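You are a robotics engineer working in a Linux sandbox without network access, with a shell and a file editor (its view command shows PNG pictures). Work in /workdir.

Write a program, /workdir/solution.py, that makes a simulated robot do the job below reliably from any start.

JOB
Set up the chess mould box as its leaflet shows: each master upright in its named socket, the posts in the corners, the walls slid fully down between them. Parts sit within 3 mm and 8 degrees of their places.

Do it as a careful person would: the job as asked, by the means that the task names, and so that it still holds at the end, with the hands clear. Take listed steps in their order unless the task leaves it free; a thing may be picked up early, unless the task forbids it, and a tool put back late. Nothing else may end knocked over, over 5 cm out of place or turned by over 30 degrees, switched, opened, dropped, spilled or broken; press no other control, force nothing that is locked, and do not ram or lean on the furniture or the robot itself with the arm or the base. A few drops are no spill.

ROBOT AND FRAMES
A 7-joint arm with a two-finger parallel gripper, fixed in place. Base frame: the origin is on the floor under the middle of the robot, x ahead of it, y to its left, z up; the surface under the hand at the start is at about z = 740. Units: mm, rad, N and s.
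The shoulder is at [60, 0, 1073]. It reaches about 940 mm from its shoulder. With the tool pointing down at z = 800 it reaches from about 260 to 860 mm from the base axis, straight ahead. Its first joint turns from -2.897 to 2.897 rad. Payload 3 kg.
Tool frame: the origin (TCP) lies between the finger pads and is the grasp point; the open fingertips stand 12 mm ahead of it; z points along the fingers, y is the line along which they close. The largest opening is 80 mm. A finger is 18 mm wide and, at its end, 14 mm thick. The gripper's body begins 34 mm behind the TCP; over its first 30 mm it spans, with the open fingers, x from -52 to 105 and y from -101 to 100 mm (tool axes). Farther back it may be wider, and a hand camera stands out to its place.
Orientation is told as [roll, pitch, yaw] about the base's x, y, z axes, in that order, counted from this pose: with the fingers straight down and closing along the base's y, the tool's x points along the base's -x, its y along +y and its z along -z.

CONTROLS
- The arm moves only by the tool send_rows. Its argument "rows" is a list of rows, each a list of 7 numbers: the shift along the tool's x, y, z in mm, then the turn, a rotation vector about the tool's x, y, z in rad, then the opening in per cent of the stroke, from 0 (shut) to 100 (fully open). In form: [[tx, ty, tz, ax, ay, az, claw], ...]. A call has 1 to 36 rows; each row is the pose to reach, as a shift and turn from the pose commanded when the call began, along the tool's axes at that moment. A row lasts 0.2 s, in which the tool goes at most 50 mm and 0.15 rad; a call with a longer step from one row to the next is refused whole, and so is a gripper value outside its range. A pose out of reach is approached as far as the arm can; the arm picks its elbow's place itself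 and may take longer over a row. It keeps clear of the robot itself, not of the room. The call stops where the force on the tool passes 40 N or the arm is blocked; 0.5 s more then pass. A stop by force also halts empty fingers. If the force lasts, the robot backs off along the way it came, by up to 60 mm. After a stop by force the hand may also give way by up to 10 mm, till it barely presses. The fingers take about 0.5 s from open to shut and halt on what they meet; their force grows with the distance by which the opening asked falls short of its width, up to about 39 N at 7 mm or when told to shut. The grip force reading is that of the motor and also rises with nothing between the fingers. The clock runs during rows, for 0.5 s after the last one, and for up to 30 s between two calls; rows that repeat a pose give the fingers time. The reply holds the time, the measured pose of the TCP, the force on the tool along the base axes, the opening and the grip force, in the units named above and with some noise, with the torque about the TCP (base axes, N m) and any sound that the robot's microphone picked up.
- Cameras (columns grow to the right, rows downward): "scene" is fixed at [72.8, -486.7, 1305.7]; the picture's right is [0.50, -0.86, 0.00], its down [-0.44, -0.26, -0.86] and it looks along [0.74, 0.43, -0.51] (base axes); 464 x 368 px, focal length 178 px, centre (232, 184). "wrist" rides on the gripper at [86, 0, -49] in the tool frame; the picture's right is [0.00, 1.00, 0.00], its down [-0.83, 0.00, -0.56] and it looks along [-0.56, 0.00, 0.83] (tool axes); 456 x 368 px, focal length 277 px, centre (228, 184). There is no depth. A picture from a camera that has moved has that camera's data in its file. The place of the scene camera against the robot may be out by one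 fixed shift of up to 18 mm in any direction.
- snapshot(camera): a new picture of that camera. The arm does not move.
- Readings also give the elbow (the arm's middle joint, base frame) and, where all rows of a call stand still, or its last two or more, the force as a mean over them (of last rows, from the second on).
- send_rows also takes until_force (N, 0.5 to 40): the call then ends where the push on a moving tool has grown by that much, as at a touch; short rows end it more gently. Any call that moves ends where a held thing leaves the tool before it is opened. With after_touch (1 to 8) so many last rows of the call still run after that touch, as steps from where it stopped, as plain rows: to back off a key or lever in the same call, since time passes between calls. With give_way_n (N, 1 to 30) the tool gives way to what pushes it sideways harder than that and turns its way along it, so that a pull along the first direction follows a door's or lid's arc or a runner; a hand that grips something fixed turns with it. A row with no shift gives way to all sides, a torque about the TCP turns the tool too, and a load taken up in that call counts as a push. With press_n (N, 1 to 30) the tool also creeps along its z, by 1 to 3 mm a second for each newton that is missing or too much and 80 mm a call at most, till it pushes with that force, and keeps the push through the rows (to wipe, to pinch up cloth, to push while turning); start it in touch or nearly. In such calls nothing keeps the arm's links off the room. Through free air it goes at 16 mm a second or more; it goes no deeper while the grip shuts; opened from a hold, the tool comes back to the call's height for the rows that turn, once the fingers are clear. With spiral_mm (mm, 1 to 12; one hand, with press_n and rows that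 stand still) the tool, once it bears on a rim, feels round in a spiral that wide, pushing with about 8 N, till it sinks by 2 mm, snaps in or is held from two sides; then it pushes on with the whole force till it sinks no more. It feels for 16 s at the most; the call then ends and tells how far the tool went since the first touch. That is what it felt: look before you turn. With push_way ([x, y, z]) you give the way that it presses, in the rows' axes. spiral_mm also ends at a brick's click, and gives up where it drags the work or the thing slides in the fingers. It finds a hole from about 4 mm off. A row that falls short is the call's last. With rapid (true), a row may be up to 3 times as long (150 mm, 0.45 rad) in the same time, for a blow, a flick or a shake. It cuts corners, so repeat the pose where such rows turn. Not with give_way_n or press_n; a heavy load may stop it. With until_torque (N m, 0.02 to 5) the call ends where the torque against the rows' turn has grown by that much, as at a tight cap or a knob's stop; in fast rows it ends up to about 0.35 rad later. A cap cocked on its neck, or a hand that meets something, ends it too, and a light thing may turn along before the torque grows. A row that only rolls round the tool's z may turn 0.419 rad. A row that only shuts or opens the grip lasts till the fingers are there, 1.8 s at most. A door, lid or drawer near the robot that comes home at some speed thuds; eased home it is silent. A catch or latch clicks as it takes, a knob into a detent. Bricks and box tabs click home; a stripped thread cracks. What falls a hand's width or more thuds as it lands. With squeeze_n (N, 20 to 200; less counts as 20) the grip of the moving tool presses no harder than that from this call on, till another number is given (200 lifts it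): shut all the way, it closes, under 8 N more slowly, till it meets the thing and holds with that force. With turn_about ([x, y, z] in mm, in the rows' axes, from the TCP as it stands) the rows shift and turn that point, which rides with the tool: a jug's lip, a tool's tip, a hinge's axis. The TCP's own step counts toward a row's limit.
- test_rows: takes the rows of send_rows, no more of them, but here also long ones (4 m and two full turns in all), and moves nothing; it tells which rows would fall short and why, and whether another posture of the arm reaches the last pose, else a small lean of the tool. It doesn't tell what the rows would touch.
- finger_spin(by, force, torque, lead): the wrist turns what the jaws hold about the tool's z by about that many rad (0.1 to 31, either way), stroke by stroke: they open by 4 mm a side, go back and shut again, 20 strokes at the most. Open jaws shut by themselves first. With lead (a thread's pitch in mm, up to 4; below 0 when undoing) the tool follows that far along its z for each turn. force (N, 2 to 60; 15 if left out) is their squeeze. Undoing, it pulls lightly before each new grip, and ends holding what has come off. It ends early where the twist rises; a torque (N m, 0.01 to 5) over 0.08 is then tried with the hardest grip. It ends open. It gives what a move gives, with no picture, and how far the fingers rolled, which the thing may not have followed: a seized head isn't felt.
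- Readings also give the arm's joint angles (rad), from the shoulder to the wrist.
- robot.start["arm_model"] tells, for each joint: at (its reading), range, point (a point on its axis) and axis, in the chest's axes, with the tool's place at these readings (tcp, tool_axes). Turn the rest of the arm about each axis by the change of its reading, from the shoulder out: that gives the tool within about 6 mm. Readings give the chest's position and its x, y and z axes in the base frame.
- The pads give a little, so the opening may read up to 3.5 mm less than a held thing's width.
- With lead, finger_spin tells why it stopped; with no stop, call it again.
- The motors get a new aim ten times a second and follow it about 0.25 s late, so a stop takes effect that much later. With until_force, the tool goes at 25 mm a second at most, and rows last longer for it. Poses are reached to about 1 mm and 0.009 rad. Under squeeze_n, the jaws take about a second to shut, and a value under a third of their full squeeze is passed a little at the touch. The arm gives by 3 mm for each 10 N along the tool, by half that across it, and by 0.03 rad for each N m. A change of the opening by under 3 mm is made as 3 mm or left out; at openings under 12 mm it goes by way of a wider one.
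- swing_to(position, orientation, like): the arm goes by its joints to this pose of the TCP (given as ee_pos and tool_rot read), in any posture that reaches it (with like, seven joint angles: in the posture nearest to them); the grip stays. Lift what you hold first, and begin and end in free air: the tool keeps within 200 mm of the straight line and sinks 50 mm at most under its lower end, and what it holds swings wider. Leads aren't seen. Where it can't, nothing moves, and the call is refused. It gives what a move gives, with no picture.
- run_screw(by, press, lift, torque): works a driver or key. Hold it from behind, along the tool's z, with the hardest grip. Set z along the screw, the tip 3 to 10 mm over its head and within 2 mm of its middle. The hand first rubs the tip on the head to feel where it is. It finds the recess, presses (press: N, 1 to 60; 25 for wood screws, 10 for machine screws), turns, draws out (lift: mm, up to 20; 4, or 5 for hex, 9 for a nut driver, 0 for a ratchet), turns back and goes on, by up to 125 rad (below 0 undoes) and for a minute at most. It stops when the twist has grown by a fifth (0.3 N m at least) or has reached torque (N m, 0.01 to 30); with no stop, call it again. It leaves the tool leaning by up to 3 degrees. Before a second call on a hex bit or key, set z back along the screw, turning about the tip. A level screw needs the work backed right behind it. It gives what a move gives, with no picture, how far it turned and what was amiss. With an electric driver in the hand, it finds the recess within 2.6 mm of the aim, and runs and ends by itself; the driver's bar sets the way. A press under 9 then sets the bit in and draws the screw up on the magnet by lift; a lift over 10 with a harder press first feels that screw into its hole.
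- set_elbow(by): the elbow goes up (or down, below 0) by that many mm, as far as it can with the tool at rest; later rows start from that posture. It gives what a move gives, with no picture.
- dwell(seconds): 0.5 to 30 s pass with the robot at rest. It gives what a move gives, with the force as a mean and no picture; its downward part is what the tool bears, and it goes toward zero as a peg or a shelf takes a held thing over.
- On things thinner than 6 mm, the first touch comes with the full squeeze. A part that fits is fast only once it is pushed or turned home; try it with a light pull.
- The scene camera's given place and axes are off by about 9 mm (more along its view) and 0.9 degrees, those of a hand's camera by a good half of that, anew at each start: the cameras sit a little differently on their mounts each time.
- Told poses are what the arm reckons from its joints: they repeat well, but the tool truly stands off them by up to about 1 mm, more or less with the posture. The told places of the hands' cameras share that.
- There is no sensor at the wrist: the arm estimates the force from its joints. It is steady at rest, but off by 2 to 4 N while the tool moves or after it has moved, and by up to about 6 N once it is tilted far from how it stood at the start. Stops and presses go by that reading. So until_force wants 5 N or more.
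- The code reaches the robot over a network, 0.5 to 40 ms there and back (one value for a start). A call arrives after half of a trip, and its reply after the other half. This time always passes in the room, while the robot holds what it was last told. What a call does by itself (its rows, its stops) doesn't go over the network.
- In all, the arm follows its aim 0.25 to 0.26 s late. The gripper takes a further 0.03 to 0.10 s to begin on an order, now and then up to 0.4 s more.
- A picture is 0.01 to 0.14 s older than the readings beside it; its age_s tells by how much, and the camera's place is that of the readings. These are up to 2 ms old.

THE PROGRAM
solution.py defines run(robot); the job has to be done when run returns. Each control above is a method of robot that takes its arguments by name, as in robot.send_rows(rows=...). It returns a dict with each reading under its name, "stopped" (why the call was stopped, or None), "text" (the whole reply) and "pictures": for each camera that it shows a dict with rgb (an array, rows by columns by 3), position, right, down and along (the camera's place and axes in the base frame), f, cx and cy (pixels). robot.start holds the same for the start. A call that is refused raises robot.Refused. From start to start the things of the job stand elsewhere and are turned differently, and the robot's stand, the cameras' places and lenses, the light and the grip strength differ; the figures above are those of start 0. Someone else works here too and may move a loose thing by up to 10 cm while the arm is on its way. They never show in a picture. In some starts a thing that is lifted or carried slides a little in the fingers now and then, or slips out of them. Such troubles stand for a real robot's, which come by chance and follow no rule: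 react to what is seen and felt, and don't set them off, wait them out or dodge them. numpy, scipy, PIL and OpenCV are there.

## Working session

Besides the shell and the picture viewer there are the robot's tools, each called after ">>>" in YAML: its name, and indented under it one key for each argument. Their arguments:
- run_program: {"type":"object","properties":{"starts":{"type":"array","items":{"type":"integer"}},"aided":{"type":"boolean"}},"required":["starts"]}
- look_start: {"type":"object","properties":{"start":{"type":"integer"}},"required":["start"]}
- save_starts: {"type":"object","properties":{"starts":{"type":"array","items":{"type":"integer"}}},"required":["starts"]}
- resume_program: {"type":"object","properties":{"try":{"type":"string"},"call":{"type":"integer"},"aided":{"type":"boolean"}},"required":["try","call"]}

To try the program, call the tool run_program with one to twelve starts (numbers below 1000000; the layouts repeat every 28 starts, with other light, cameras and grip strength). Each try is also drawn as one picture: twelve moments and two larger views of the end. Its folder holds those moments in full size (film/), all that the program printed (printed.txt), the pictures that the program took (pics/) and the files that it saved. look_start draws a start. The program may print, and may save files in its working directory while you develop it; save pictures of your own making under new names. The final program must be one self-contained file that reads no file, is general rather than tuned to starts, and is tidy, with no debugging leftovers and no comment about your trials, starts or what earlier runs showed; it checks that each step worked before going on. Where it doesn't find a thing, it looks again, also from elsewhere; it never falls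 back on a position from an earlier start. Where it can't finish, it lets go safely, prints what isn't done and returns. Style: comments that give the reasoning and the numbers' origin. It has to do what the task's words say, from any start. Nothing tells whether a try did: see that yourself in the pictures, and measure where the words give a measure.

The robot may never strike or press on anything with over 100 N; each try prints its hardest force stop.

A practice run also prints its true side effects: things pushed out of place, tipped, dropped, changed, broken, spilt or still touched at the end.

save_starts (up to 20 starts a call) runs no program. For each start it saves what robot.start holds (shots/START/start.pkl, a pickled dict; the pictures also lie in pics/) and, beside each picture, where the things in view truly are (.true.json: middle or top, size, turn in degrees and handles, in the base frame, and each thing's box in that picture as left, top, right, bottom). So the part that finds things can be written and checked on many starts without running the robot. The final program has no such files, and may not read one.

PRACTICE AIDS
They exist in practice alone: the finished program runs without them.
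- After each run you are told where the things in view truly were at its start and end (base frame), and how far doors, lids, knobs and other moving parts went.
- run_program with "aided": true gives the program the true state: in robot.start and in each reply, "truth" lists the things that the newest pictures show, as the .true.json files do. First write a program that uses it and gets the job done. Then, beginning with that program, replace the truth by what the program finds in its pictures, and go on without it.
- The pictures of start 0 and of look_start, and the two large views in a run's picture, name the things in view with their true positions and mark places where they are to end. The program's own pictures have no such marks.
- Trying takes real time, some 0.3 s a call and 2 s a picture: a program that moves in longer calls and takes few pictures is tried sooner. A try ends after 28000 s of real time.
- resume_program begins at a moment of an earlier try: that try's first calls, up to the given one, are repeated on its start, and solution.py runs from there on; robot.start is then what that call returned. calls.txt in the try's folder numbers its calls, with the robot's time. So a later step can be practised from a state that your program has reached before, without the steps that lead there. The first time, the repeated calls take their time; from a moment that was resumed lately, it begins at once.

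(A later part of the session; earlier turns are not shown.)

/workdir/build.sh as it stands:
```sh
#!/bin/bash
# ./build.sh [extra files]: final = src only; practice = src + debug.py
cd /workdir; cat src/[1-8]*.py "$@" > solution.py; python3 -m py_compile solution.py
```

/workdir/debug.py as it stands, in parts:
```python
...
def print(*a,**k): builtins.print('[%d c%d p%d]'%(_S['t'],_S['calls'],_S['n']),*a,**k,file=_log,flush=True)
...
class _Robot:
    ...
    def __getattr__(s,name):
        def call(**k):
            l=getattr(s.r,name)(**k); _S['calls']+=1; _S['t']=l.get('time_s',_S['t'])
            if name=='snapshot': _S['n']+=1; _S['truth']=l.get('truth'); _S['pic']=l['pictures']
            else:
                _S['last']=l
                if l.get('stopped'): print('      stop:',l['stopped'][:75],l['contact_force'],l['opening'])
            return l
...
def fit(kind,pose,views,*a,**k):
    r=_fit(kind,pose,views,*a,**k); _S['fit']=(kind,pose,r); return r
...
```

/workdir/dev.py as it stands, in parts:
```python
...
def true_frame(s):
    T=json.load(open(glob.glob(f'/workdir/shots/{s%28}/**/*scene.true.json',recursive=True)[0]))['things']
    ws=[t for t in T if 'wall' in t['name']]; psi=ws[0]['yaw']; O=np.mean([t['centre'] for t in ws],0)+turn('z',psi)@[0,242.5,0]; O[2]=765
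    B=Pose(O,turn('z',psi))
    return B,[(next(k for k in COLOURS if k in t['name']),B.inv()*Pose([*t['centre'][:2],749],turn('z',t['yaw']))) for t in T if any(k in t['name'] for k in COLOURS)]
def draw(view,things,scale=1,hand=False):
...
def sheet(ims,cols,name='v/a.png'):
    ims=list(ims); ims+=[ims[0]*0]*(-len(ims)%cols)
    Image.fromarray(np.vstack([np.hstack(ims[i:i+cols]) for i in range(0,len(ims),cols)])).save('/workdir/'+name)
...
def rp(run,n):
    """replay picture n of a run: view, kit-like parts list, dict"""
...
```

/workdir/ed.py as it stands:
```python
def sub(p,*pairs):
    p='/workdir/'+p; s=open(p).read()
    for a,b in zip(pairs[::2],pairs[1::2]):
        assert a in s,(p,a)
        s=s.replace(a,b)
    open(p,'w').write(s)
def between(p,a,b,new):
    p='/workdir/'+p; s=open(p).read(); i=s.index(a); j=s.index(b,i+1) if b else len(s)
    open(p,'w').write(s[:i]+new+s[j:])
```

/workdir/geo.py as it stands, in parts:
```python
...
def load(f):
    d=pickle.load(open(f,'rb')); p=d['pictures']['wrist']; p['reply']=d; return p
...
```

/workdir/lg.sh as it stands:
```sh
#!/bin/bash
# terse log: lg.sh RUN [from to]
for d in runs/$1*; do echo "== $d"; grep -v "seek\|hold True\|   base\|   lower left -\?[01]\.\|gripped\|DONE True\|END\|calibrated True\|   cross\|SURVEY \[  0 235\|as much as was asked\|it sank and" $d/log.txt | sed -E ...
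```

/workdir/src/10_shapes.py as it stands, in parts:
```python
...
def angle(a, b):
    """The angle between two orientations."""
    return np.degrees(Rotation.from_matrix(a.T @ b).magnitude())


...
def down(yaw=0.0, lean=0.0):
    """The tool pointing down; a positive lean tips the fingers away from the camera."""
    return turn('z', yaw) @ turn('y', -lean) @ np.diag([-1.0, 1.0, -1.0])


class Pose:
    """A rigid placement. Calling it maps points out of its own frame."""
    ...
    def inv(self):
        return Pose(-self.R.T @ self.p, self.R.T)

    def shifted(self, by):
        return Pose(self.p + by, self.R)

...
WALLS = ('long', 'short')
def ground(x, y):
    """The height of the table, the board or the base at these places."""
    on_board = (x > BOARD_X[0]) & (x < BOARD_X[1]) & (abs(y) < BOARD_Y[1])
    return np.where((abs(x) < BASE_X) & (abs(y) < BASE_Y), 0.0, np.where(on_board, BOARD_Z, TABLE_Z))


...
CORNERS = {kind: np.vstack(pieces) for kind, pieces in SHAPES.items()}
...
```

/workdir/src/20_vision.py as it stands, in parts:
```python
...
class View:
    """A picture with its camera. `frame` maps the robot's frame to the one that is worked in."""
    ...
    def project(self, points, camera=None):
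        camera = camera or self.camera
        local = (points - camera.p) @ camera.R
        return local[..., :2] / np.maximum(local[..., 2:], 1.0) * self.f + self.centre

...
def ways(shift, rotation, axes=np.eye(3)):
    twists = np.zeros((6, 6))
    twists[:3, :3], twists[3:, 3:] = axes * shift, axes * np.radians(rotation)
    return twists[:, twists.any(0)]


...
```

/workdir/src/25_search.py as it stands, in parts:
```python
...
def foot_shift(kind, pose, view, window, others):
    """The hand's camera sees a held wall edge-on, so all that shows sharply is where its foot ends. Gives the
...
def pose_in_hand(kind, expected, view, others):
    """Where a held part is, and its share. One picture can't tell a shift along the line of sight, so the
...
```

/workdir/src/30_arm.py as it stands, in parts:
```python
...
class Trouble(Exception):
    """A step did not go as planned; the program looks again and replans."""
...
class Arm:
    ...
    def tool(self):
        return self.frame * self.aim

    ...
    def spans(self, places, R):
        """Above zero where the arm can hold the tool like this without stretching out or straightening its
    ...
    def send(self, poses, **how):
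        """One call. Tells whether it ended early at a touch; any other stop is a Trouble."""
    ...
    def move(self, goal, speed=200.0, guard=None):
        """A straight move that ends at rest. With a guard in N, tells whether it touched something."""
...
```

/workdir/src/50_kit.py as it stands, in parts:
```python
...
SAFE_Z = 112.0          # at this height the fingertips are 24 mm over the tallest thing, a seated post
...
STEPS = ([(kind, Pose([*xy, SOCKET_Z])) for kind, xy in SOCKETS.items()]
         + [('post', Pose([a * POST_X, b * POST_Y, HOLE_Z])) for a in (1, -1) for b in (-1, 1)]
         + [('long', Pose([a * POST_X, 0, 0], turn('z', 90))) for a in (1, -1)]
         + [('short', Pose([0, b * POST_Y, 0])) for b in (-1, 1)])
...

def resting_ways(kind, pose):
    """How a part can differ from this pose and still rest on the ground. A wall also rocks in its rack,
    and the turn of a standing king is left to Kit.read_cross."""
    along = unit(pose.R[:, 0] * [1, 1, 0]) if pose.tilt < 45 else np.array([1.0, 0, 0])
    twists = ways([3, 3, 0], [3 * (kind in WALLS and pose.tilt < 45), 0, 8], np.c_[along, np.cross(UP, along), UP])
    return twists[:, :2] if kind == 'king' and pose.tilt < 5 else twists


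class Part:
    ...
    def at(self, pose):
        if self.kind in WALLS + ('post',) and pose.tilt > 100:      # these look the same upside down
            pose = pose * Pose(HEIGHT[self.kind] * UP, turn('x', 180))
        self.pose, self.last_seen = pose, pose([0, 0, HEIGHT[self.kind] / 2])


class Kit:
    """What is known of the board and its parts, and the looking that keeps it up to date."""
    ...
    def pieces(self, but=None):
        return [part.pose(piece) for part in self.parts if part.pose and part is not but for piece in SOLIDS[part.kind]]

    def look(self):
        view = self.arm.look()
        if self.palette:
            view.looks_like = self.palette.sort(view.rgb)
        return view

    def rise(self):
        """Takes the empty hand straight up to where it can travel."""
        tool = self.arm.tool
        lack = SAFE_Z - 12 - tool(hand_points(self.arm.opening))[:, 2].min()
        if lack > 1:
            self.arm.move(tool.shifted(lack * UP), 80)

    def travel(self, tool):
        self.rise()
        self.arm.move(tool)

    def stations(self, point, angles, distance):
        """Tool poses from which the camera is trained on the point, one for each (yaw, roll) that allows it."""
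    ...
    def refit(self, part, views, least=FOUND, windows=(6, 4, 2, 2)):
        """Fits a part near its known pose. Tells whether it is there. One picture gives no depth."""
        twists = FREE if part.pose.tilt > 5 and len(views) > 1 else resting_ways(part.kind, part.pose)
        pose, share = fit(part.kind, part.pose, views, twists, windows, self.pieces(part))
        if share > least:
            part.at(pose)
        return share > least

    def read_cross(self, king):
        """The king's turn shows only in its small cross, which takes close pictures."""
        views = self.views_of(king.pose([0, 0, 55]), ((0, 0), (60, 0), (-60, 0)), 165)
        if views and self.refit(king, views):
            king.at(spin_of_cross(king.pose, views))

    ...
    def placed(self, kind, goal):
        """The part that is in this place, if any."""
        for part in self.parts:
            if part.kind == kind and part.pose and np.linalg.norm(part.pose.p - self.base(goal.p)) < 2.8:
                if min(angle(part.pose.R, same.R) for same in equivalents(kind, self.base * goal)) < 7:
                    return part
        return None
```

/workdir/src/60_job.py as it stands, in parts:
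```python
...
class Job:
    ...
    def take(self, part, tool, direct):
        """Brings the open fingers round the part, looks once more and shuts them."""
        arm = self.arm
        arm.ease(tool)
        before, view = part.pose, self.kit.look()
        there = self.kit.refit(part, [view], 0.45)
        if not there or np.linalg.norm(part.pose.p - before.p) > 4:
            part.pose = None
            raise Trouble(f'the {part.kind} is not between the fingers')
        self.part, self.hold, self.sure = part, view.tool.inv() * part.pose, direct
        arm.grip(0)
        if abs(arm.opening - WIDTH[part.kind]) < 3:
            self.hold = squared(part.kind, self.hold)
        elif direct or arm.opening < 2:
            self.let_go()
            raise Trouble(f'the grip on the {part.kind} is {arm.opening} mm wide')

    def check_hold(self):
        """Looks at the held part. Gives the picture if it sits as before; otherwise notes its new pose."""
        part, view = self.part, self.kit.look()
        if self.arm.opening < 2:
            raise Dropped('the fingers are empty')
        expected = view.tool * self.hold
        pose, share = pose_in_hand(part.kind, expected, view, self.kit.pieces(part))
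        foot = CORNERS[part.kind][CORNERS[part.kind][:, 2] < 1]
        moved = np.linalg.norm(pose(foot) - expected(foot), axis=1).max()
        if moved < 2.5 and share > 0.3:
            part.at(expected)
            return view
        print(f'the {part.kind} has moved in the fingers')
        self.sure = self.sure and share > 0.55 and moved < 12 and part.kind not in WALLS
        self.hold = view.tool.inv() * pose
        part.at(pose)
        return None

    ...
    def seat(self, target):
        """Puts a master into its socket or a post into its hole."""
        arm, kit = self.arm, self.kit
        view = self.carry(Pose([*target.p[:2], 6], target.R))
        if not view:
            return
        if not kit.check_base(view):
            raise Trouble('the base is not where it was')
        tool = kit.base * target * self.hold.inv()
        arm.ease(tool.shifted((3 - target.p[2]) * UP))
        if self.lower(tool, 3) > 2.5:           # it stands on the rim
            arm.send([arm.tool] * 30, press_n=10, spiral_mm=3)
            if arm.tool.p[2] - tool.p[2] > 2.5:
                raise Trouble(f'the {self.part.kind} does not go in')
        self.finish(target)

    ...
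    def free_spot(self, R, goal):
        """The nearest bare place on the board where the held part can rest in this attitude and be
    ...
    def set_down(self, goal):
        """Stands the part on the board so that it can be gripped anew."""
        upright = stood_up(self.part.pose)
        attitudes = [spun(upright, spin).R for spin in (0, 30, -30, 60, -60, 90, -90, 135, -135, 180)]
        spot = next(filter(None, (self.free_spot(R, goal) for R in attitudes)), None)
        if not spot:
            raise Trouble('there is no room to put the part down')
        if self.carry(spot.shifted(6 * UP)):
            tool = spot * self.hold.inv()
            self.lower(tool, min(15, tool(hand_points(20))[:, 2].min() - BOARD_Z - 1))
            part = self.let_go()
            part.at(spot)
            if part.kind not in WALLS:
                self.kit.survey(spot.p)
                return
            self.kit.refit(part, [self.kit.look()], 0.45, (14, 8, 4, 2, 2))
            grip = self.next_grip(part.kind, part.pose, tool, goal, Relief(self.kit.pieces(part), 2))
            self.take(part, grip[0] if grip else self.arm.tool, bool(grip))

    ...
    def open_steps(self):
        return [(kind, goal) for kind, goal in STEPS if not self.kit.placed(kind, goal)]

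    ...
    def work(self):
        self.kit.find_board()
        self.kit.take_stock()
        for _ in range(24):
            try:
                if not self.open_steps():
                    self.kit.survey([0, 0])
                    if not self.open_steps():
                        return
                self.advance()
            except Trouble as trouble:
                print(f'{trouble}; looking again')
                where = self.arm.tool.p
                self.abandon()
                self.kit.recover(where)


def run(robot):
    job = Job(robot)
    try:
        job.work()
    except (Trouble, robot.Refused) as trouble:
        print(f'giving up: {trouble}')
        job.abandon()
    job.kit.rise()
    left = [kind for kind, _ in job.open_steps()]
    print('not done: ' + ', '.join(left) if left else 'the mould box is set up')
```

```bash
cd /workdir && cat > e.py <<'E'
from ed import *
sub('src/50_kit.py','''def resting_ways(kind, pose):
    """How a part can differ from this pose and still rest on the ground. A wall also rocks in its rack,
    and the turn of a standing king is left to Kit.read_cross."""
''','''def in_slots(kind, pose):
    return kind in WALLS and any(kind == name and np.linalg.norm(pose.p - goal.p) < 4 and pose.tilt < 5
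                                 for name, goal in STEPS)


def resting_ways(kind, pose):
    """How a part can differ from this pose and still rest on the ground. A wall also rocks in its rack,
    but hardly moves in its slots, and the turn of a standing king is left to Kit.read_cross."""
    if in_slots(kind, pose):
        return ways([0.2, 0.2, 0.2], 0)
''','''        self.rise()
        self.arm.move(tool)

''','''        """Moves the empty hand; if its wrist would straighten on the way, then by way of an upright pose."""
        arm = self.arm
        self.rise()
        way = [arm.between(arm.tool, tool, share) for share in np.linspace(0.1, 0.9, 9)]
        if min(arm.spans(pose.p, pose.R) for pose in way) < -5:
            for yaw in (arm.yaw(arm.tool), arm.yaw(tool)):
                arm.move(Pose([-40, 0, SAFE_Z + 50], down(yaw)))
        arm.move(tool)

''','''        pose, share = fit(part.kind, part.pose, views, twists, windows, self.pieces(part))
''','''        if in_slots(part.kind, part.pose):              # its ends are hidden, and other walls show through it
            least, windows = 0.45, (2, 2)
        pose, share = fit(part.kind, part.pose, views, twists, windows, self.pieces(part))
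''','''self.base * goal)) < 7:''','''self.base * goal)) < 6:''')
sub('src/60_job.py','''            raise Trouble(f'the grip on the {part.kind} is {arm.opening} mm wide')
''','''            raise Trouble(f'the grip on the {part.kind} is {arm.opening} mm wide')
        if part.kind in WALLS:                  # it still stands on the board, so only its place lengthwise is open
            view = self.kit.look()
            shift = foot_shift(part.kind, view.tool * self.hold, view, 12, self.kit.pieces(part))
            if shift is not None:
                self.hold = self.hold.shifted(shift @ view.tool.R)
''','''        expected = view.tool * self.hold
        pose, share = pose_in_hand(part.kind, expected, view, self.kit.pieces(part))
        foot = CORNERS[part.kind][CORNERS[part.kind][:, 2] < 1]
        moved = np.linalg.norm(pose(foot) - expected(foot), axis=1).max()
        if moved < 2.5 and share > 0.3:
            part.at(expected)
            return view
''','''        expected, others = view.tool * self.hold, self.kit.pieces(part)
        part.at(expected)
        if part.kind in WALLS and foot_shift(part.kind, expected, view, 3, others) is not None:
            return view
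        pose, share = pose_in_hand(part.kind, expected, view, others)
        foot = CORNERS[part.kind][CORNERS[part.kind][:, 2] < 1]
        moved = np.linalg.norm(pose(foot) - expected(foot), axis=1).max()
        if moved < (4.5 if part.kind in WALLS else 2.5) and share > 0.3:        # the fit's own scatter
            return view
''','''            arm.send([arm.tool] * 30, press_n=10, spiral_mm=3)
            if arm.tool.p[2] - tool.p[2] > 2.5:
''','''            arm.send([arm.tool] * 30, press_n=10, spiral_mm=3)
            self.check_hold()                   # the hand also sinks if the part gives way in the fingers
            if self.part.pose.p[2] - target.p[2] > 2.5 or self.part.pose.tilt > 5:
''','''        spot = next(filter(None, (self.free_spot(R, goal) for R in attitudes)), None)
        if not spot:
            raise Trouble('there is no room to put the part down')
''','''        spots = list(filter(None, (self.free_spot(R, goal) for R in attitudes)))
        if not spots:
            raise Trouble('there is no room to put the part down')
        spot = min(spots, key=lambda spot: np.linalg.norm(spot.p - upright.p) + angle(spot.R, upright.R))
''','for _ in range(24):','for _ in range(30):')
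between('src/60_job.py','def run(robot):',None,'''def run(robot):
    job = Job(robot)
    for step in (job.work, job.abandon):        # whatever happens, the hand ends empty and clear
        try:
            step()
        except (Trouble, robot.Refused) as trouble:
            print(f'giving up: {trouble}')
    left = [kind for kind, _ in job.open_steps()]
    print('not done: ' + ', '.join(left) if left else 'the mould box is set up')
''')
sub('debug.py','''                _S['last']=l
''','''                _S['last']=l; q=l.get('joint angles')
                if q and (abs(q[4])>1.7 or q[5]<0.08): print('      WRIST',q)
''')
E
python3 e.py; ./build.sh debug.py
```

```text
(no output)
```

>>> run_program:
  starts: [13,2,7,11,14,20]
  aided: true

```text
start 13: the program ran to its end; ended at 937 s after 615 calls; force stops 0; side effects: none; picture: runs/018_start13/film.png
truly, at the start (base frame, mm): blue bishop master middle [544.0, 460.0, 775.0], turned -45.0 degrees; white king master middle [499.0, 506.0, 782.0], turned -45.0 degrees; red queen master middle [590.0, 414.0, 779.0], turned -45.0 degrees; green rook master middle [491.0, 407.0, 771.0], turned -45.0 degrees; grey pawn master middle [537.0, 361.0, 768.0], turned -45.0 degrees; yellow knight master middle [446.0, 428.0, 774.0], turned -46.0 degrees; slotted corner post middle [658.0, 467.0, 793.0], turned -45.0 degrees; slotted corner post middle [619.0, 506.0, 793.0], turned -45.0 degrees; slotted corner post middle [580.0, 544.0, 793.0], turned -45.0 degrees; slotted corner post middle [541.0, 583.0, 793.0], turned -45.0 degrees; long mould wall middle [933.0, 71.0, 788.0], turned 45.0 degrees; long mould wall middle [894.0, 110.0, 788.0], turned 45.0 degrees; short mould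 wall middle [856.0, 148.0, 788.0], turned 45.0 degrees; short mould wall middle [817.0, 187.0, 788.0], turned 45.0 degrees
truly, at the end (base frame, mm): blue bishop master middle [687.0, 348.0, 786.0], turned -79.0 degrees; white king master middle [720.0, 316.0, 793.0], turned -44.0 degrees; red queen master middle [753.0, 283.0, 790.0], turned -45.0 degrees; green rook master middle [656.0, 317.0, 782.0], turned -40.0 degrees; grey pawn master middle [689.0, 285.0, 779.0], turned -39.0 degrees; yellow knight master middle [722.0, 252.0, 785.0], turned -45.0 degrees; slotted corner post middle [801.0, 281.0, 797.0], turned -135.0 degrees; slotted corner post middle [686.0, 398.0, 797.0], turned -135.0 degrees; slotted corner post middle [722.0, 202.0, 797.0], turned -135.0 degrees; slotted corner post middle [606.0, 319.0, 797.0], turned -44.0 degrees; long mould wall middle [664.0, 260.0, 804.0], turned -45.0 degrees; long mould wall middle [743.0, 340.0, 804.0], turned -45.0 degrees; short mould wall middle [646.0, 358.0, 804.0], turned 45.0 degrees; short mould wall middle [762.0, 242.0, 804.0], turned 45.0 degrees; mould base middle [704.0, 300.0, 757.0], turned -45.0 degrees; chess mould parts board middle [721.0, 318.0, 750.0], turned -45.0 degrees

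start 2: the program ran to its end; ended at 793 s after 551 calls; force stops 0; side effects: none; picture: runs/018_start2/film.png
truly, at the start (base frame, mm): blue bishop master middle [474.0, 530.0, 775.0], turned -45.0 degrees; white king master middle [428.0, 576.0, 782.0], turned -45.0 degrees; red queen master middle [520.0, 484.0, 779.0], turned -45.0 degrees; green rook master middle [421.0, 477.0, 771.0], turned -45.0 degrees; grey pawn master middle [442.0, 435.0, 768.0], turned -175.0 degrees; yellow knight master middle [375.0, 523.0, 774.0], turned -45.0 degrees; slotted corner post middle [587.0, 537.0, 793.0], turned -45.0 degrees; slotted corner post middle [548.0, 576.0, 793.0], turned -45.0 degrees; slotted corner post middle [509.0, 615.0, 793.0], turned -45.0 degrees; slotted corner post middle [470.0, 654.0, 793.0], turned -45.0 degrees; long mould wall middle [863.0, 141.0, 788.0], turned 45.0 degrees; long mould wall middle [824.0, 180.0, 788.0], turned 45.0 degrees; short mould wall middle [785.0, 219.0, 788.0], turned 45.0 degrees; short mould wall middle [746.0, 258.0, 788.0], turned 45.0 degrees; mould base middle [633.0, 371.0, 757.0], turned -45.0 degrees; chess mould parts board middle [651.0, 389.0, 750.0], turned -45.0 degrees
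truly, at the end (base frame, mm): blue bishop master middle [617.0, 420.0, 786.0], turned 3.0 degrees; white king master middle [649.0, 388.0, 793.0], turned -44.0 degrees; red queen master middle [682.0, 355.0, 790.0], turned -45.0 degrees; green rook master middle [585.0, 389.0, 782.0], turned -46.0 degrees; grey pawn master middle [619.0, 357.0, 779.0], turned -177.0 degrees; yellow knight master middle [650.0, 324.0, 785.0], turned -45.0 degrees; slotted corner post middle [731.0, 353.0, 797.0], turned -135.0 degrees; slotted corner post middle [615.0, 469.0, 797.0], turned -134.0 degrees; slotted corner post middle [651.0, 274.0, 797.0], turned 45.0 degrees; slotted corner post middle [535.0, 390.0, 797.0], turned -45.0 degrees; long mould wall middle [593.0, 333.0, 804.0], turned -45.0 degrees; long mould wall middle [673.0, 412.0, 804.0], turned -45.0 degrees; short mould wall middle [575.0, 430.0, 804.0], turned 45.0 degrees; short mould wall middle [692.0, 314.0, 804.0], turned 45.0 degrees; mould base middle [633.0, 372.0, 757.0], turned -45.0 degrees; chess mould parts board middle [651.0, 389.0, 750.0], turned -45.0 degrees

start 7: the program ran to its end; ended at 894 s after 580 calls; force stops 0; side effects: none; picture: runs/018_start7/film.png
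truly, at the start (base frame, mm): blue bishop master middle [660.0, -60.0, 775.0], turned -90.0 degrees; white king master middle [660.0, 5.0, 782.0], turned -90.0 degrees; red queen master middle [675.0, -138.0, 779.0], turned 2.0 degrees; green rook master middle [585.0, -60.0, 771.0], turned -90.0 degrees; grey pawn master middle [600.0, -130.0, 768.0], turned 147.0 degrees; yellow knight master middle [597.0, 16.0, 774.0], turned -27.0 degrees; slotted corner post middle [745.0, -135.0, 793.0], turned -90.0 degrees; slotted corner post middle [745.0, -80.0, 793.0], turned -90.0 degrees; slotted corner post middle [745.0, -25.0, 793.0], turned -90.0 degrees; slotted corner post middle [745.0, 30.0, 793.0], turned -90.0 degrees; long mould wall middle [660.0, -610.0, 788.0], turned 0.0 degrees; long mould wall middle [660.0, -555.0, 788.0], turned 0.0 degrees; short mould wall middle [660.0, -500.0, 788.0], turned 0.0 degrees; short mould wall middle [660.0, -445.0, 788.0], turned 0.0 degrees
truly, at the end (base frame, mm): blue bishop master middle [682.0, -239.0, 786.0], turned -110.0 degrees; white king master middle [682.0, -285.0, 793.0], turned -88.0 degrees; red queen master middle [682.0, -331.0, 790.0], turned 5.0 degrees; green rook master middle [638.0, -238.0, 782.0], turned -92.0 degrees; grey pawn master middle [638.0, -285.0, 779.0], turned 145.0 degrees; yellow knight master middle [638.0, -330.0, 785.0], turned -90.0 degrees; slotted corner post middle [716.0, -366.0, 797.0], turned 180.0 degrees; slotted corner post middle [716.0, -202.0, 797.0], turned 0.0 degrees; slotted corner post middle [603.0, -367.0, 797.0], turned 0.0 degrees; slotted corner post middle [603.0, -203.0, 797.0], turned -90.0 degrees; long mould wall middle [588.0, -593.0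, 758.0], turned -19.0 degrees; long mould wall middle [716.0, -284.0, 804.0], turned -90.0 degrees; short mould wall middle [660.0, -500.0, 788.0], turned 0.0 degrees; short mould wall middle [660.0, -445.0, 788.0], turned 0.0 degrees

start 11: the program ran to its end; ended at 775 s after 534 calls; force stops 0; side effects: none; picture: runs/018_start11/film.png
truly, at the start (base frame, mm): blue bishop master middle [521.0, 480.0, 775.0], turned -49.0 degrees; white king master middle [463.0, 541.0, 782.0], turned -45.0 degrees; red queen master middle [572.0, 449.0, 779.0], turned 150.0 degrees; green rook master middle [456.0, 442.0, 771.0], turned -45.0 degrees; grey pawn master middle [502.0, 396.0, 768.0], turned -45.0 degrees; yellow knight master middle [410.0, 488.0, 774.0], turned -45.0 degrees; slotted corner post middle [622.0, 502.0, 793.0], turned -45.0 degrees; slotted corner post middle [583.0, 541.0, 793.0], turned -45.0 degrees; slotted corner post middle [544.0, 580.0, 793.0], turned -45.0 degrees; slotted corner post middle [506.0, 619.0, 793.0], turned -45.0 degrees; long mould wall middle [898.0, 106.0, 788.0], turned 45.0 degrees; long mould wall middle [859.0, 145.0, 788.0], turned 45.0 degrees; short mould wall middle [820.0, 184.0, 788.0], turned 45.0 degrees; short mould wall middle [781.0, 223.0, 788.0], turned 45.0 degrees
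truly, at the end (base frame, mm): blue bishop master middle [652.0, 384.0, 786.0], turned -93.0 degrees; white king master middle [684.0, 351.0, 793.0], turned -43.0 degrees; red queen master middle [717.0, 319.0, 790.0], turned 151.0 degrees; green rook master middle [620.0, 353.0, 782.0], turned -41.0 degrees; grey pawn master middle [653.0, 320.0, 779.0], turned -41.0 degrees; yellow knight master middle [686.0, 288.0, 785.0], turned -45.0 degrees; slotted corner post middle [766.0, 317.0, 797.0], turned -134.0 degrees; slotted corner post middle [650.0, 433.0, 797.0], turned -134.0 degrees; slotted corner post middle [686.0, 238.0, 797.0], turned 45.0 degrees; slotted corner post middle [570.0, 354.0, 797.0], turned -45.0 degrees; long mould wall middle [628.0, 296.0, 804.0], turned -45.0 degrees; long mould wall middle [708.0, 376.0, 804.0], turned -45.0 degrees; short mould wall middle [610.0, 393.0, 804.0], turned 45.0 degrees; short mould wall middle [726.0, 277.0, 804.0], turned 45.0 degrees; mould base middle [668.0, 336.0, 757.0], turned -45.0 degrees; chess mould parts board middle [686.0, 354.0, 750.0], turned -45.0 degrees

start 14: the program ran to its end; ended at 797 s after 542 calls; force stops 0; side effects: none; picture: runs/018_start14/film.png
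truly, at the start (base frame, mm): blue bishop master middle [660.0, 90.0, 775.0], turned -90.0 degrees; white king master middle [662.0, 142.0, 782.0], turned 71.0 degrees; red queen master middle [651.0, 12.0, 779.0], turned -64.0 degrees; green rook master middle [585.0, 90.0, 771.0], turned -90.0 degrees; grey pawn master middle [585.0, 25.0, 768.0], turned -90.0 degrees; yellow knight master middle [585.0, 155.0, 774.0], turned -90.0 degrees; slotted corner post middle [745.0, 15.0, 793.0], turned -90.0 degrees; slotted corner post middle [745.0, 70.0, 793.0], turned -90.0 degrees; slotted corner post middle [745.0, 125.0, 793.0], turned -90.0 degrees; slotted corner post middle [745.0, 180.0, 793.0], turned -90.0 degrees; long mould wall middle [660.0, -460.0, 788.0], turned 0.0 degrees; long mould wall middle [660.0, -405.0, 788.0], turned 0.0 degrees; short mould wall middle [660.0, -350.0, 788.0], turned 0.0 degrees; short mould wall middle [660.0, -295.0, 788.0], turned 0.0 degrees
truly, at the end (base frame, mm): blue bishop master middle [682.0, -89.0, 786.0], turned -125.0 degrees; white king master middle [682.0, -135.0, 793.0], turned 92.0 degrees; red queen master middle [682.0, -181.0, 790.0], turned -59.0 degrees; green rook master middle [638.0, -89.0, 782.0], turned -91.0 degrees; grey pawn master middle [638.0, -135.0, 779.0], turned -92.0 degrees; yellow knight master middle [639.0, -181.0, 785.0], turned -90.0 degrees; slotted corner post middle [715.0, -217.0, 797.0], turned 1.0 degrees; slotted corner post middle [716.0, -53.0, 797.0], turned -180.0 degrees; slotted corner post middle [603.0, -217.0, 797.0], turned -180.0 degrees; slotted corner post middle [603.0, -53.0, 797.0], turned -90.0 degrees; long mould wall middle [603.0, -135.0,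 804.0], turned -90.0 degrees; long mould wall middle [716.0, -134.0, 804.0], turned -90.0 degrees; short mould wall middle [659.0, -53.0, 804.0], turned 0.0 degrees; short mould wall middle [659.0, -217.0, 804.0], turned 0.0 degrees; mould base middle [659.0, -135.0, 757.0], turned -90.0 degrees; chess mould parts board middle [685.0, -135.0, 750.0], turned -90.0 degrees

start 20: the program ran to its end; ended at 832 s after 572 calls; force stops 0; side effects: none; picture: runs/018_start20/film.png
truly, at the start (base frame, mm): blue bishop master middle [660.0, 40.0, 775.0], turned -90.0 degrees; white king master middle [651.0, 107.0, 782.0], turned -104.0 degrees; red queen master middle [660.0, -25.0, 779.0], turned -90.0 degrees; green rook master middle [585.0, 40.0, 771.0], turned -90.0 degrees; grey pawn master middle [575.0, -10.0, 768.0], turned 29.0 degrees; yellow knight master middle [585.0, 105.0, 774.0], turned -90.0 degrees; slotted corner post middle [745.0, -35.0, 793.0], turned -90.0 degrees; slotted corner post middle [745.0, 20.0, 793.0], turned -90.0 degrees; slotted corner post middle [745.0, 75.0, 793.0], turned -90.0 degrees; slotted corner post middle [745.0, 130.0, 793.0], turned -90.0 degrees; long mould wall middle [660.0, -510.0, 788.0], turned 0.0 degrees; long mould wall middle [660.0, -455.0, 788.0], turned 0.0 degrees; short mould wall middle [660.0, -400.0, 788.0], turned 0.0 degrees; short mould wall middle [660.0, -345.0, 788.0], turned 0.0 degrees; mould base middle [660.0, -185.0, 757.0], turned -90.0 degrees; chess mould parts board middle [685.0, -185.0, 750.0], turned -90.0 degrees
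truly, at the end (base frame, mm): blue bishop master middle [683.0, -140.0, 786.0], turned -125.0 degrees; white king master middle [683.0, -186.0, 793.0], turned -92.0 degrees; red queen master middle [683.0, -231.0, 790.0], turned -90.0 degrees; green rook master middle [639.0, -140.0, 782.0], turned -95.0 degrees; grey pawn master middle [639.0, -186.0, 779.0], turned 33.0 degrees; yellow knight master middle [639.0, -231.0, 785.0], turned -90.0 degrees; slotted corner post middle [716.0, -267.0, 797.0], turned 1.0 degrees; slotted corner post middle [716.0, -103.0, 797.0], turned -179.0 degrees; slotted corner post middle [604.0, -268.0, 797.0], turned 0.0 degrees; slotted corner post middle [604.0, -104.0, 797.0], turned -90.0 degrees; long mould wall middle [717.0, -185.0, 804.0], turned -90.0 degrees; long mould wall middle [604.0, -186.0, 804.0], turned -90.0 degrees; short mould wall middle [660.0, -104.0, 804.0], turned 0.0 degrees; short mould wall middle [661.0, -268.0, 804.0], turned 0.0 degrees; mould base middle [660.0, -185.0, 757.0], turned -90.0 degrees; chess mould parts board middle [685.0, -185.0, 750.0], turned -90.0 degrees
```

```bash
cd /workdir; ./lg.sh 018 1 28 | cut -c1-130
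```

```text
== runs/018_start11
qu ki bi kn pa ro po po po po lo lo sh 
[c471 p178] PICK short [ -0.2 -215.1 -16. ]
[c527 p199] SURVEY [0 0]
[c534 p202] the mould box is set up
[c534 p202] real 754 s, cpu 29 s
== runs/018_start13
qu 
[c53 p24] PICK king [ -0.8 290.5 -16. ]
[c82 p34] lower left 3.7
[c84 p35] the king has moved in the fingers
[c84 p35] hold False q0.47 d[ 0.6 0.6 -0.4] at [18. 0. 0.] (true-est [ 1.3 0.7 -1.2] y2 t8)
[c84 p35] the king does not go in; putting the king down
[c85 p36] SETDOWN [18.1 0.5 0.1] y-0.4 t5.8
[c97 p40] SURVEY [ 12. 152. -16.]

[c104 p43] PICK king [ 12.8 151.8 -16. ]
[c121 p49] lower left 3.5
[c123 p50] the king has moved in the fingers
[c123 p50] hold False q0.64 d[-2.4 0. 3.1] at [21. 1. -4.] (true-est [ 1.4 0.2 -1.3] y9 t0)
[c133 p54] DONE False king q0.93 d[-0. -0. 0.] (true-est [-0.2 0.5 -0.3] y10 t0)
ki bi kn 
[c209 p81] PICK pawn [-75.2 159.9 -16. ]
[c227 p87] lower left 4.3
[c229 p88] the pawn has moved in the fingers
[c229 p88] hold False q0.55 d[-0. 0.1 0.4] at [-19. -1. -29.] (true-est [-0.7 0.4 24.6] y-63 t2)
ro po po po po lo lo sh 
[c553 p207] PICK short [ 1. -214.8 -16. ]
[c609 p228] SURVEY [0 0]
[c615 p231] the mould box is set up
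[c615 p231] real 942 s, cpu 36 s
== runs/018_start14
qu ki bi kn pa ro po po po po lo lo sh 
[c480 p179] PICK short [ 0.6 -215.4 -16. ]
[c535 p200] SURVEY [0 0]
[c542 p203] the mould box is set up
[c542 p203] real 777 s, cpu 28 s
== runs/018_start2
qu ki 
[c93 p38] PICK bishop [ -0.1 224.7 -16. ]
[c115 p46] lower left 2.0
kn pa ro 
[c197 p74] PICK post [ 84.8 150. -16. ]
[c225 p84] lower left 10.8
po 
[c260 p96] PICK post [ 84.7 260. -16. ]
[c296 p110] lower left 11.3

[c301 p112] PICK post [ 84.7 315. -16. ]
[c324 p120] lower left 11.6
lo lo sh 
[c488 p182] PICK short [ 0.4 -215.2 -16. ]
[c544 p203] SURVEY [0 0]
[c551 p206] the mould box is set up
[c551 p206] real 820 s, cpu 30 s
== runs/018_start20
qu ki bi kn pa ro 
[c188 p73] PICK post [ 84.8 150.2 -16. ]
[c214 p83] the post has moved in the fingers
[c214 p83] hold False q0.74 d[ 0. -0. 1.] at [ 58. -80. 8.] (true-est [ 0.8 1.1 -1.7] y-90 t0)
[c219 p84] lower left 14.1
po 
[c255 p96] PICK post [ 84.4 260.3 -16. ]
[c289 p110] lower left 10.7
po 
[c321 p121] PICK long [ 0.4 -270.8 -16. ]
[c330 p125] the long has moved in the fingers
[c330 p125] hold False q0.91 d[-1. 0.2 1.1] at [ -2. -270. -25.] (true-est [-2.3 0.6 9.9] y0 t0)
[c330 p125] SETDOWN [ -2.4 -270.3 -25.3] y0.1 t3.1
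[c339 p128] stop: stopped in row 8: the held thing left the tool; the commanded pose is now t [1.1, 0.3, -1.3] 0.0
[c339 p128] the part slipped out of the fingers; looking again
[c343 p129] SURVEY [-160. -302. 84.]
lo lo sh 
[c511 p191] PICK short [ -0.4 -215.6 -16. ]
[c566 p212] SURVEY [0 0]
[c572 p215] the mould box is set up
[c572 p215] real 836 s, cpu 33 s
== runs/018_start7
qu ki bi kn pa ro 
[c197 p73] PICK post [ 84.8 150.2 -16. ]
[c212 p78] the post has moved in the fingers
[c212 p78] hold False q0.88 d[ 0. -0. 0.1] at [ 84. 151. -9.] (true-est [-0.2 0.2 -0.5] y-179 t0)
po po po 
[c332 p121] PICK long [ 0.7 -271.6 -16. ] y-0.1 t1.3
[c348 p128] the long has moved in the fingers
[c348 p128] hold False q0.62 d[ 0.4 -0. 0.4] at [-160. -224. -25.] (true-est [-3. 1.1 6.7] y0 t5)
[c348 p128] SETDOWN [-160.5 -224.2 -24.6] y-0.3 t3.2
[c362 p133] lower left -4.0

[c429 p161] PICK long [ 0.7 -326. -16. ]
[c444 p167] stop: stopped in row 9: the held thing left the tool; the commanded pose is now t [0.0, -0.1, 1.1] 0.0
[c444 p167] the part slipped out of the fingers; looking again
[c448 p168] SURVEY [-108. -267. 71.]

[c452 p170] PICK long [ -58.7 -272. -5.5] y-18.7 t92.5
[c452 p170] there is no way to grip the long; looking again
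[c454 p171] SURVEY [-140. -179. 225.]

[c460 p174] PICK long [ -59.7 -271.5 -4.1] y-18.5 t93.2
[c460 p174] there is no way to grip the long; looking again
[c462 p175] SURVEY [-172. -91. 225.]

[c468 p178] PICK long [ -59.7 -271.5 -4.1] y-18.5 t93.2
[c468 p178] there is no way to grip the long; looking again
[c470 p179] SURVEY [-204. -2. 225.]
```

```bash
cd /workdir && grep -E " p(16[1-8])\]" runs/018_start7/log.txt | cut -c1-150; grep -E " p(12[3-9]|13[0-3])\]" runs/018_start20/log.txt | cut -c1-150; cat > q.py <<'E'
from dev import *
ims=[]
for run,n in (('018_start7',165),('018_start7',166),('018_start7',168),('018_start7',169),('018_start20',125),('018_start20',130)):
    v,parts,d=rp(run,n); ims.append(draw(v,[(k,p) for k,p in parts if p and k in WALLS]))
sheet(ims,3)
E
python3 q.py
```

```text
[632 c429 p161]    base q0.63 d[-0.2 -0.1  0. ] [-0.7  0.6  0. ] y0.1 t0.0
[632 c429 p161]    DONE True long q0.91 d[ 0.1 -0.  -0. ]  (true-est [-0.4  0.9 -0.2] y0 t0)
[632 c429 p161] PICK long [   0.7 -326.   -16. ] y-0.1 t0.7
[643 c437 p164]    gripped 4.8 yaw 0 tilt 22 q0.91 d[ 0.5  0.  -0. ]  (true-est [-1.8  0.9 -0.4] y0 t0)
[646 c439 p165]    hold True q0.91 d[ 0.5  0.  -0. ] at [   2. -324.    3.]  (true-est [-1.8  0.1 -0.4] y0 t0)
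[649 c441 p166]    hold True q0.91 d[ 0.5  0.  -0. ] at [ -28. -297.    3.]  (true-est [-2.   0.3  0. ] y0 t0)
[651 c443 p167]    hold True q0.91 d[ 0.5  0.  -0. ] at [ -58. -268.    2.]  (true-est [-1.7  0.2 -0.6] y0 t1)
[654 c444 p167]       stop: stopped in row 9: the held thing left the tool; the commanded pose is now t [0.0, -0.1, 1.1] 0.0
[654 c444 p167] the part slipped out of the fingers; looking again
[659 c448 p168]    base q0.79 d[ 0.  -0.9  0. ] [-0.7 -0.3  0. ] y0.0 t0.0
[659 c448 p168] SURVEY [-108. -267.   71.]
[496 c328 p124]    gripped 4.8 yaw 0 tilt 0 q0.82 d[-1.1 -0.3 -0. ]  (true-est [ 0.6 -0.2  0.5] y0 t0)
[499 c330 p125] the long has moved in the fingers
[499 c330 p125]    hold False q0.91 d[-1.   0.2  1.1] at [  -2. -270.  -25.]  (true-est [-2.3  0.6  9.9] y0 t0)
[499 c330 p125] SETDOWN [  -2.4 -270.3  -25.3] y0.1 t3.1
[502 c332 p126]    hold True q0.75 d[ 0.4  0.  -0.6] at [  -2. -270.    3.]  (true-est [-2.4 -0.1 10.3] y0 t0)
[507 c336 p127]    hold True q0.76 d[ 0.7 -0.1  0.2] at [ -42. -282.    2.]  (true-est [-3.1 -0.1  9.9] y0 t3)
[510 c338 p128]    hold True q0.69 d[0.5 0.1 0.7] at [ -86. -291.    2.]  (true-est [-3.1 -0.1  9.9] y0 t3)
[512 c339 p128]       stop: stopped in row 8: the held thing left the tool; the commanded pose is now t [1.1, 0.3, -1.3] 0.0
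[512 c339 p128] the part slipped out of the fingers; looking again
[518 c343 p129]    base q0.75 d[-0.1 -0.3  0. ] [-0.2 -0.6  0. ] y0.1 t0.0
[518 c343 p129] SURVEY [-160. -302.   84.]
[529 c349 p132]    seek long [-136.5 -302.2  -16.8] y-0.1 t6.2  (true-est [0.1 1.2 0.5] y0 t6)
[529 c349 p132] PICK long [  -0.3 -325.9  -16. ] y0.2 t0.4
```

View /workdir/v/a.png

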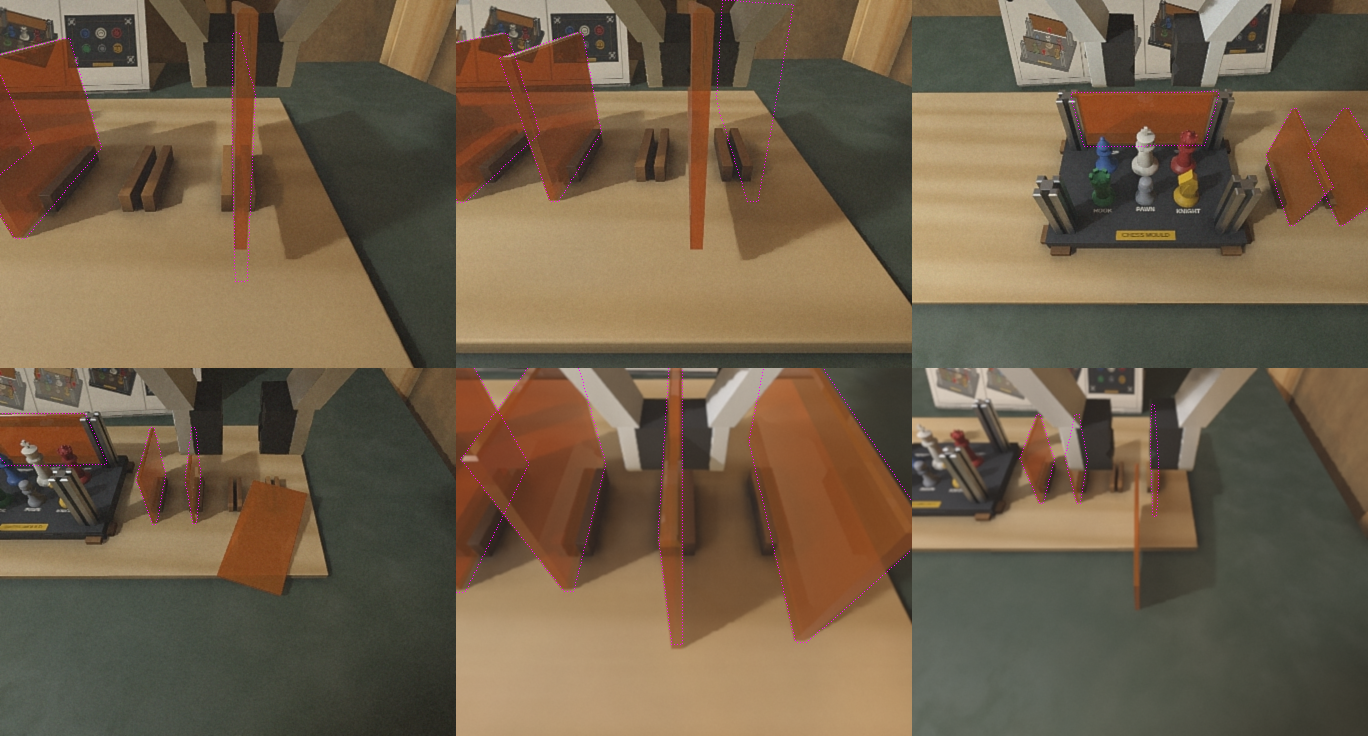

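```bash
cd /workdir
cat > q.py <<'E'
from dev import *
ims=[]
for s in (0,1,4,13,21,22):
    st=pickle.load(open(f'shots/{s}/start.pkl','rb')); B,_=true_frame(s)
    v=View(st['pictures']['scene'],B.inv())
    x,y=np.meshgrid(np.arange(400,-700,-3.),np.arange(900,-900,-3.),indexing='ij')
    uv=v.project(np.dstack([x,y,0*x-25])).astype(np.float32)
    im=cv2.remap(v.rgb,uv,None,cv2.INTER_LINEAR).astype(np.uint8)
    for X in range(-600,400,100): cv2.line(im,(0,(400-X)//3),(12,(400-X)//3),(255,255,255))
    for Y in range(-800,900,100): cv2.line(im,((900-Y)//3,0),((900-Y)//3,12),(255,255,255))
    r=B.inv()([0,0,765]); cv2.circle(im,(int((900-r[1])/3),int((400-r[0])/3)),8,(255,0,0),2); print(s,r)
    ims.append(im)
sheet(ims,3)
E
python3 q.py
```

```text
0 [-660.  135.    0.]
1 [-709.94   84.89    0.  ]
4 [-660.  285.    0.]
13 [-709.94  285.      0.  ]
21 [-660.   85.    0.]
22 [-710.11  134.92    0.  ]
```

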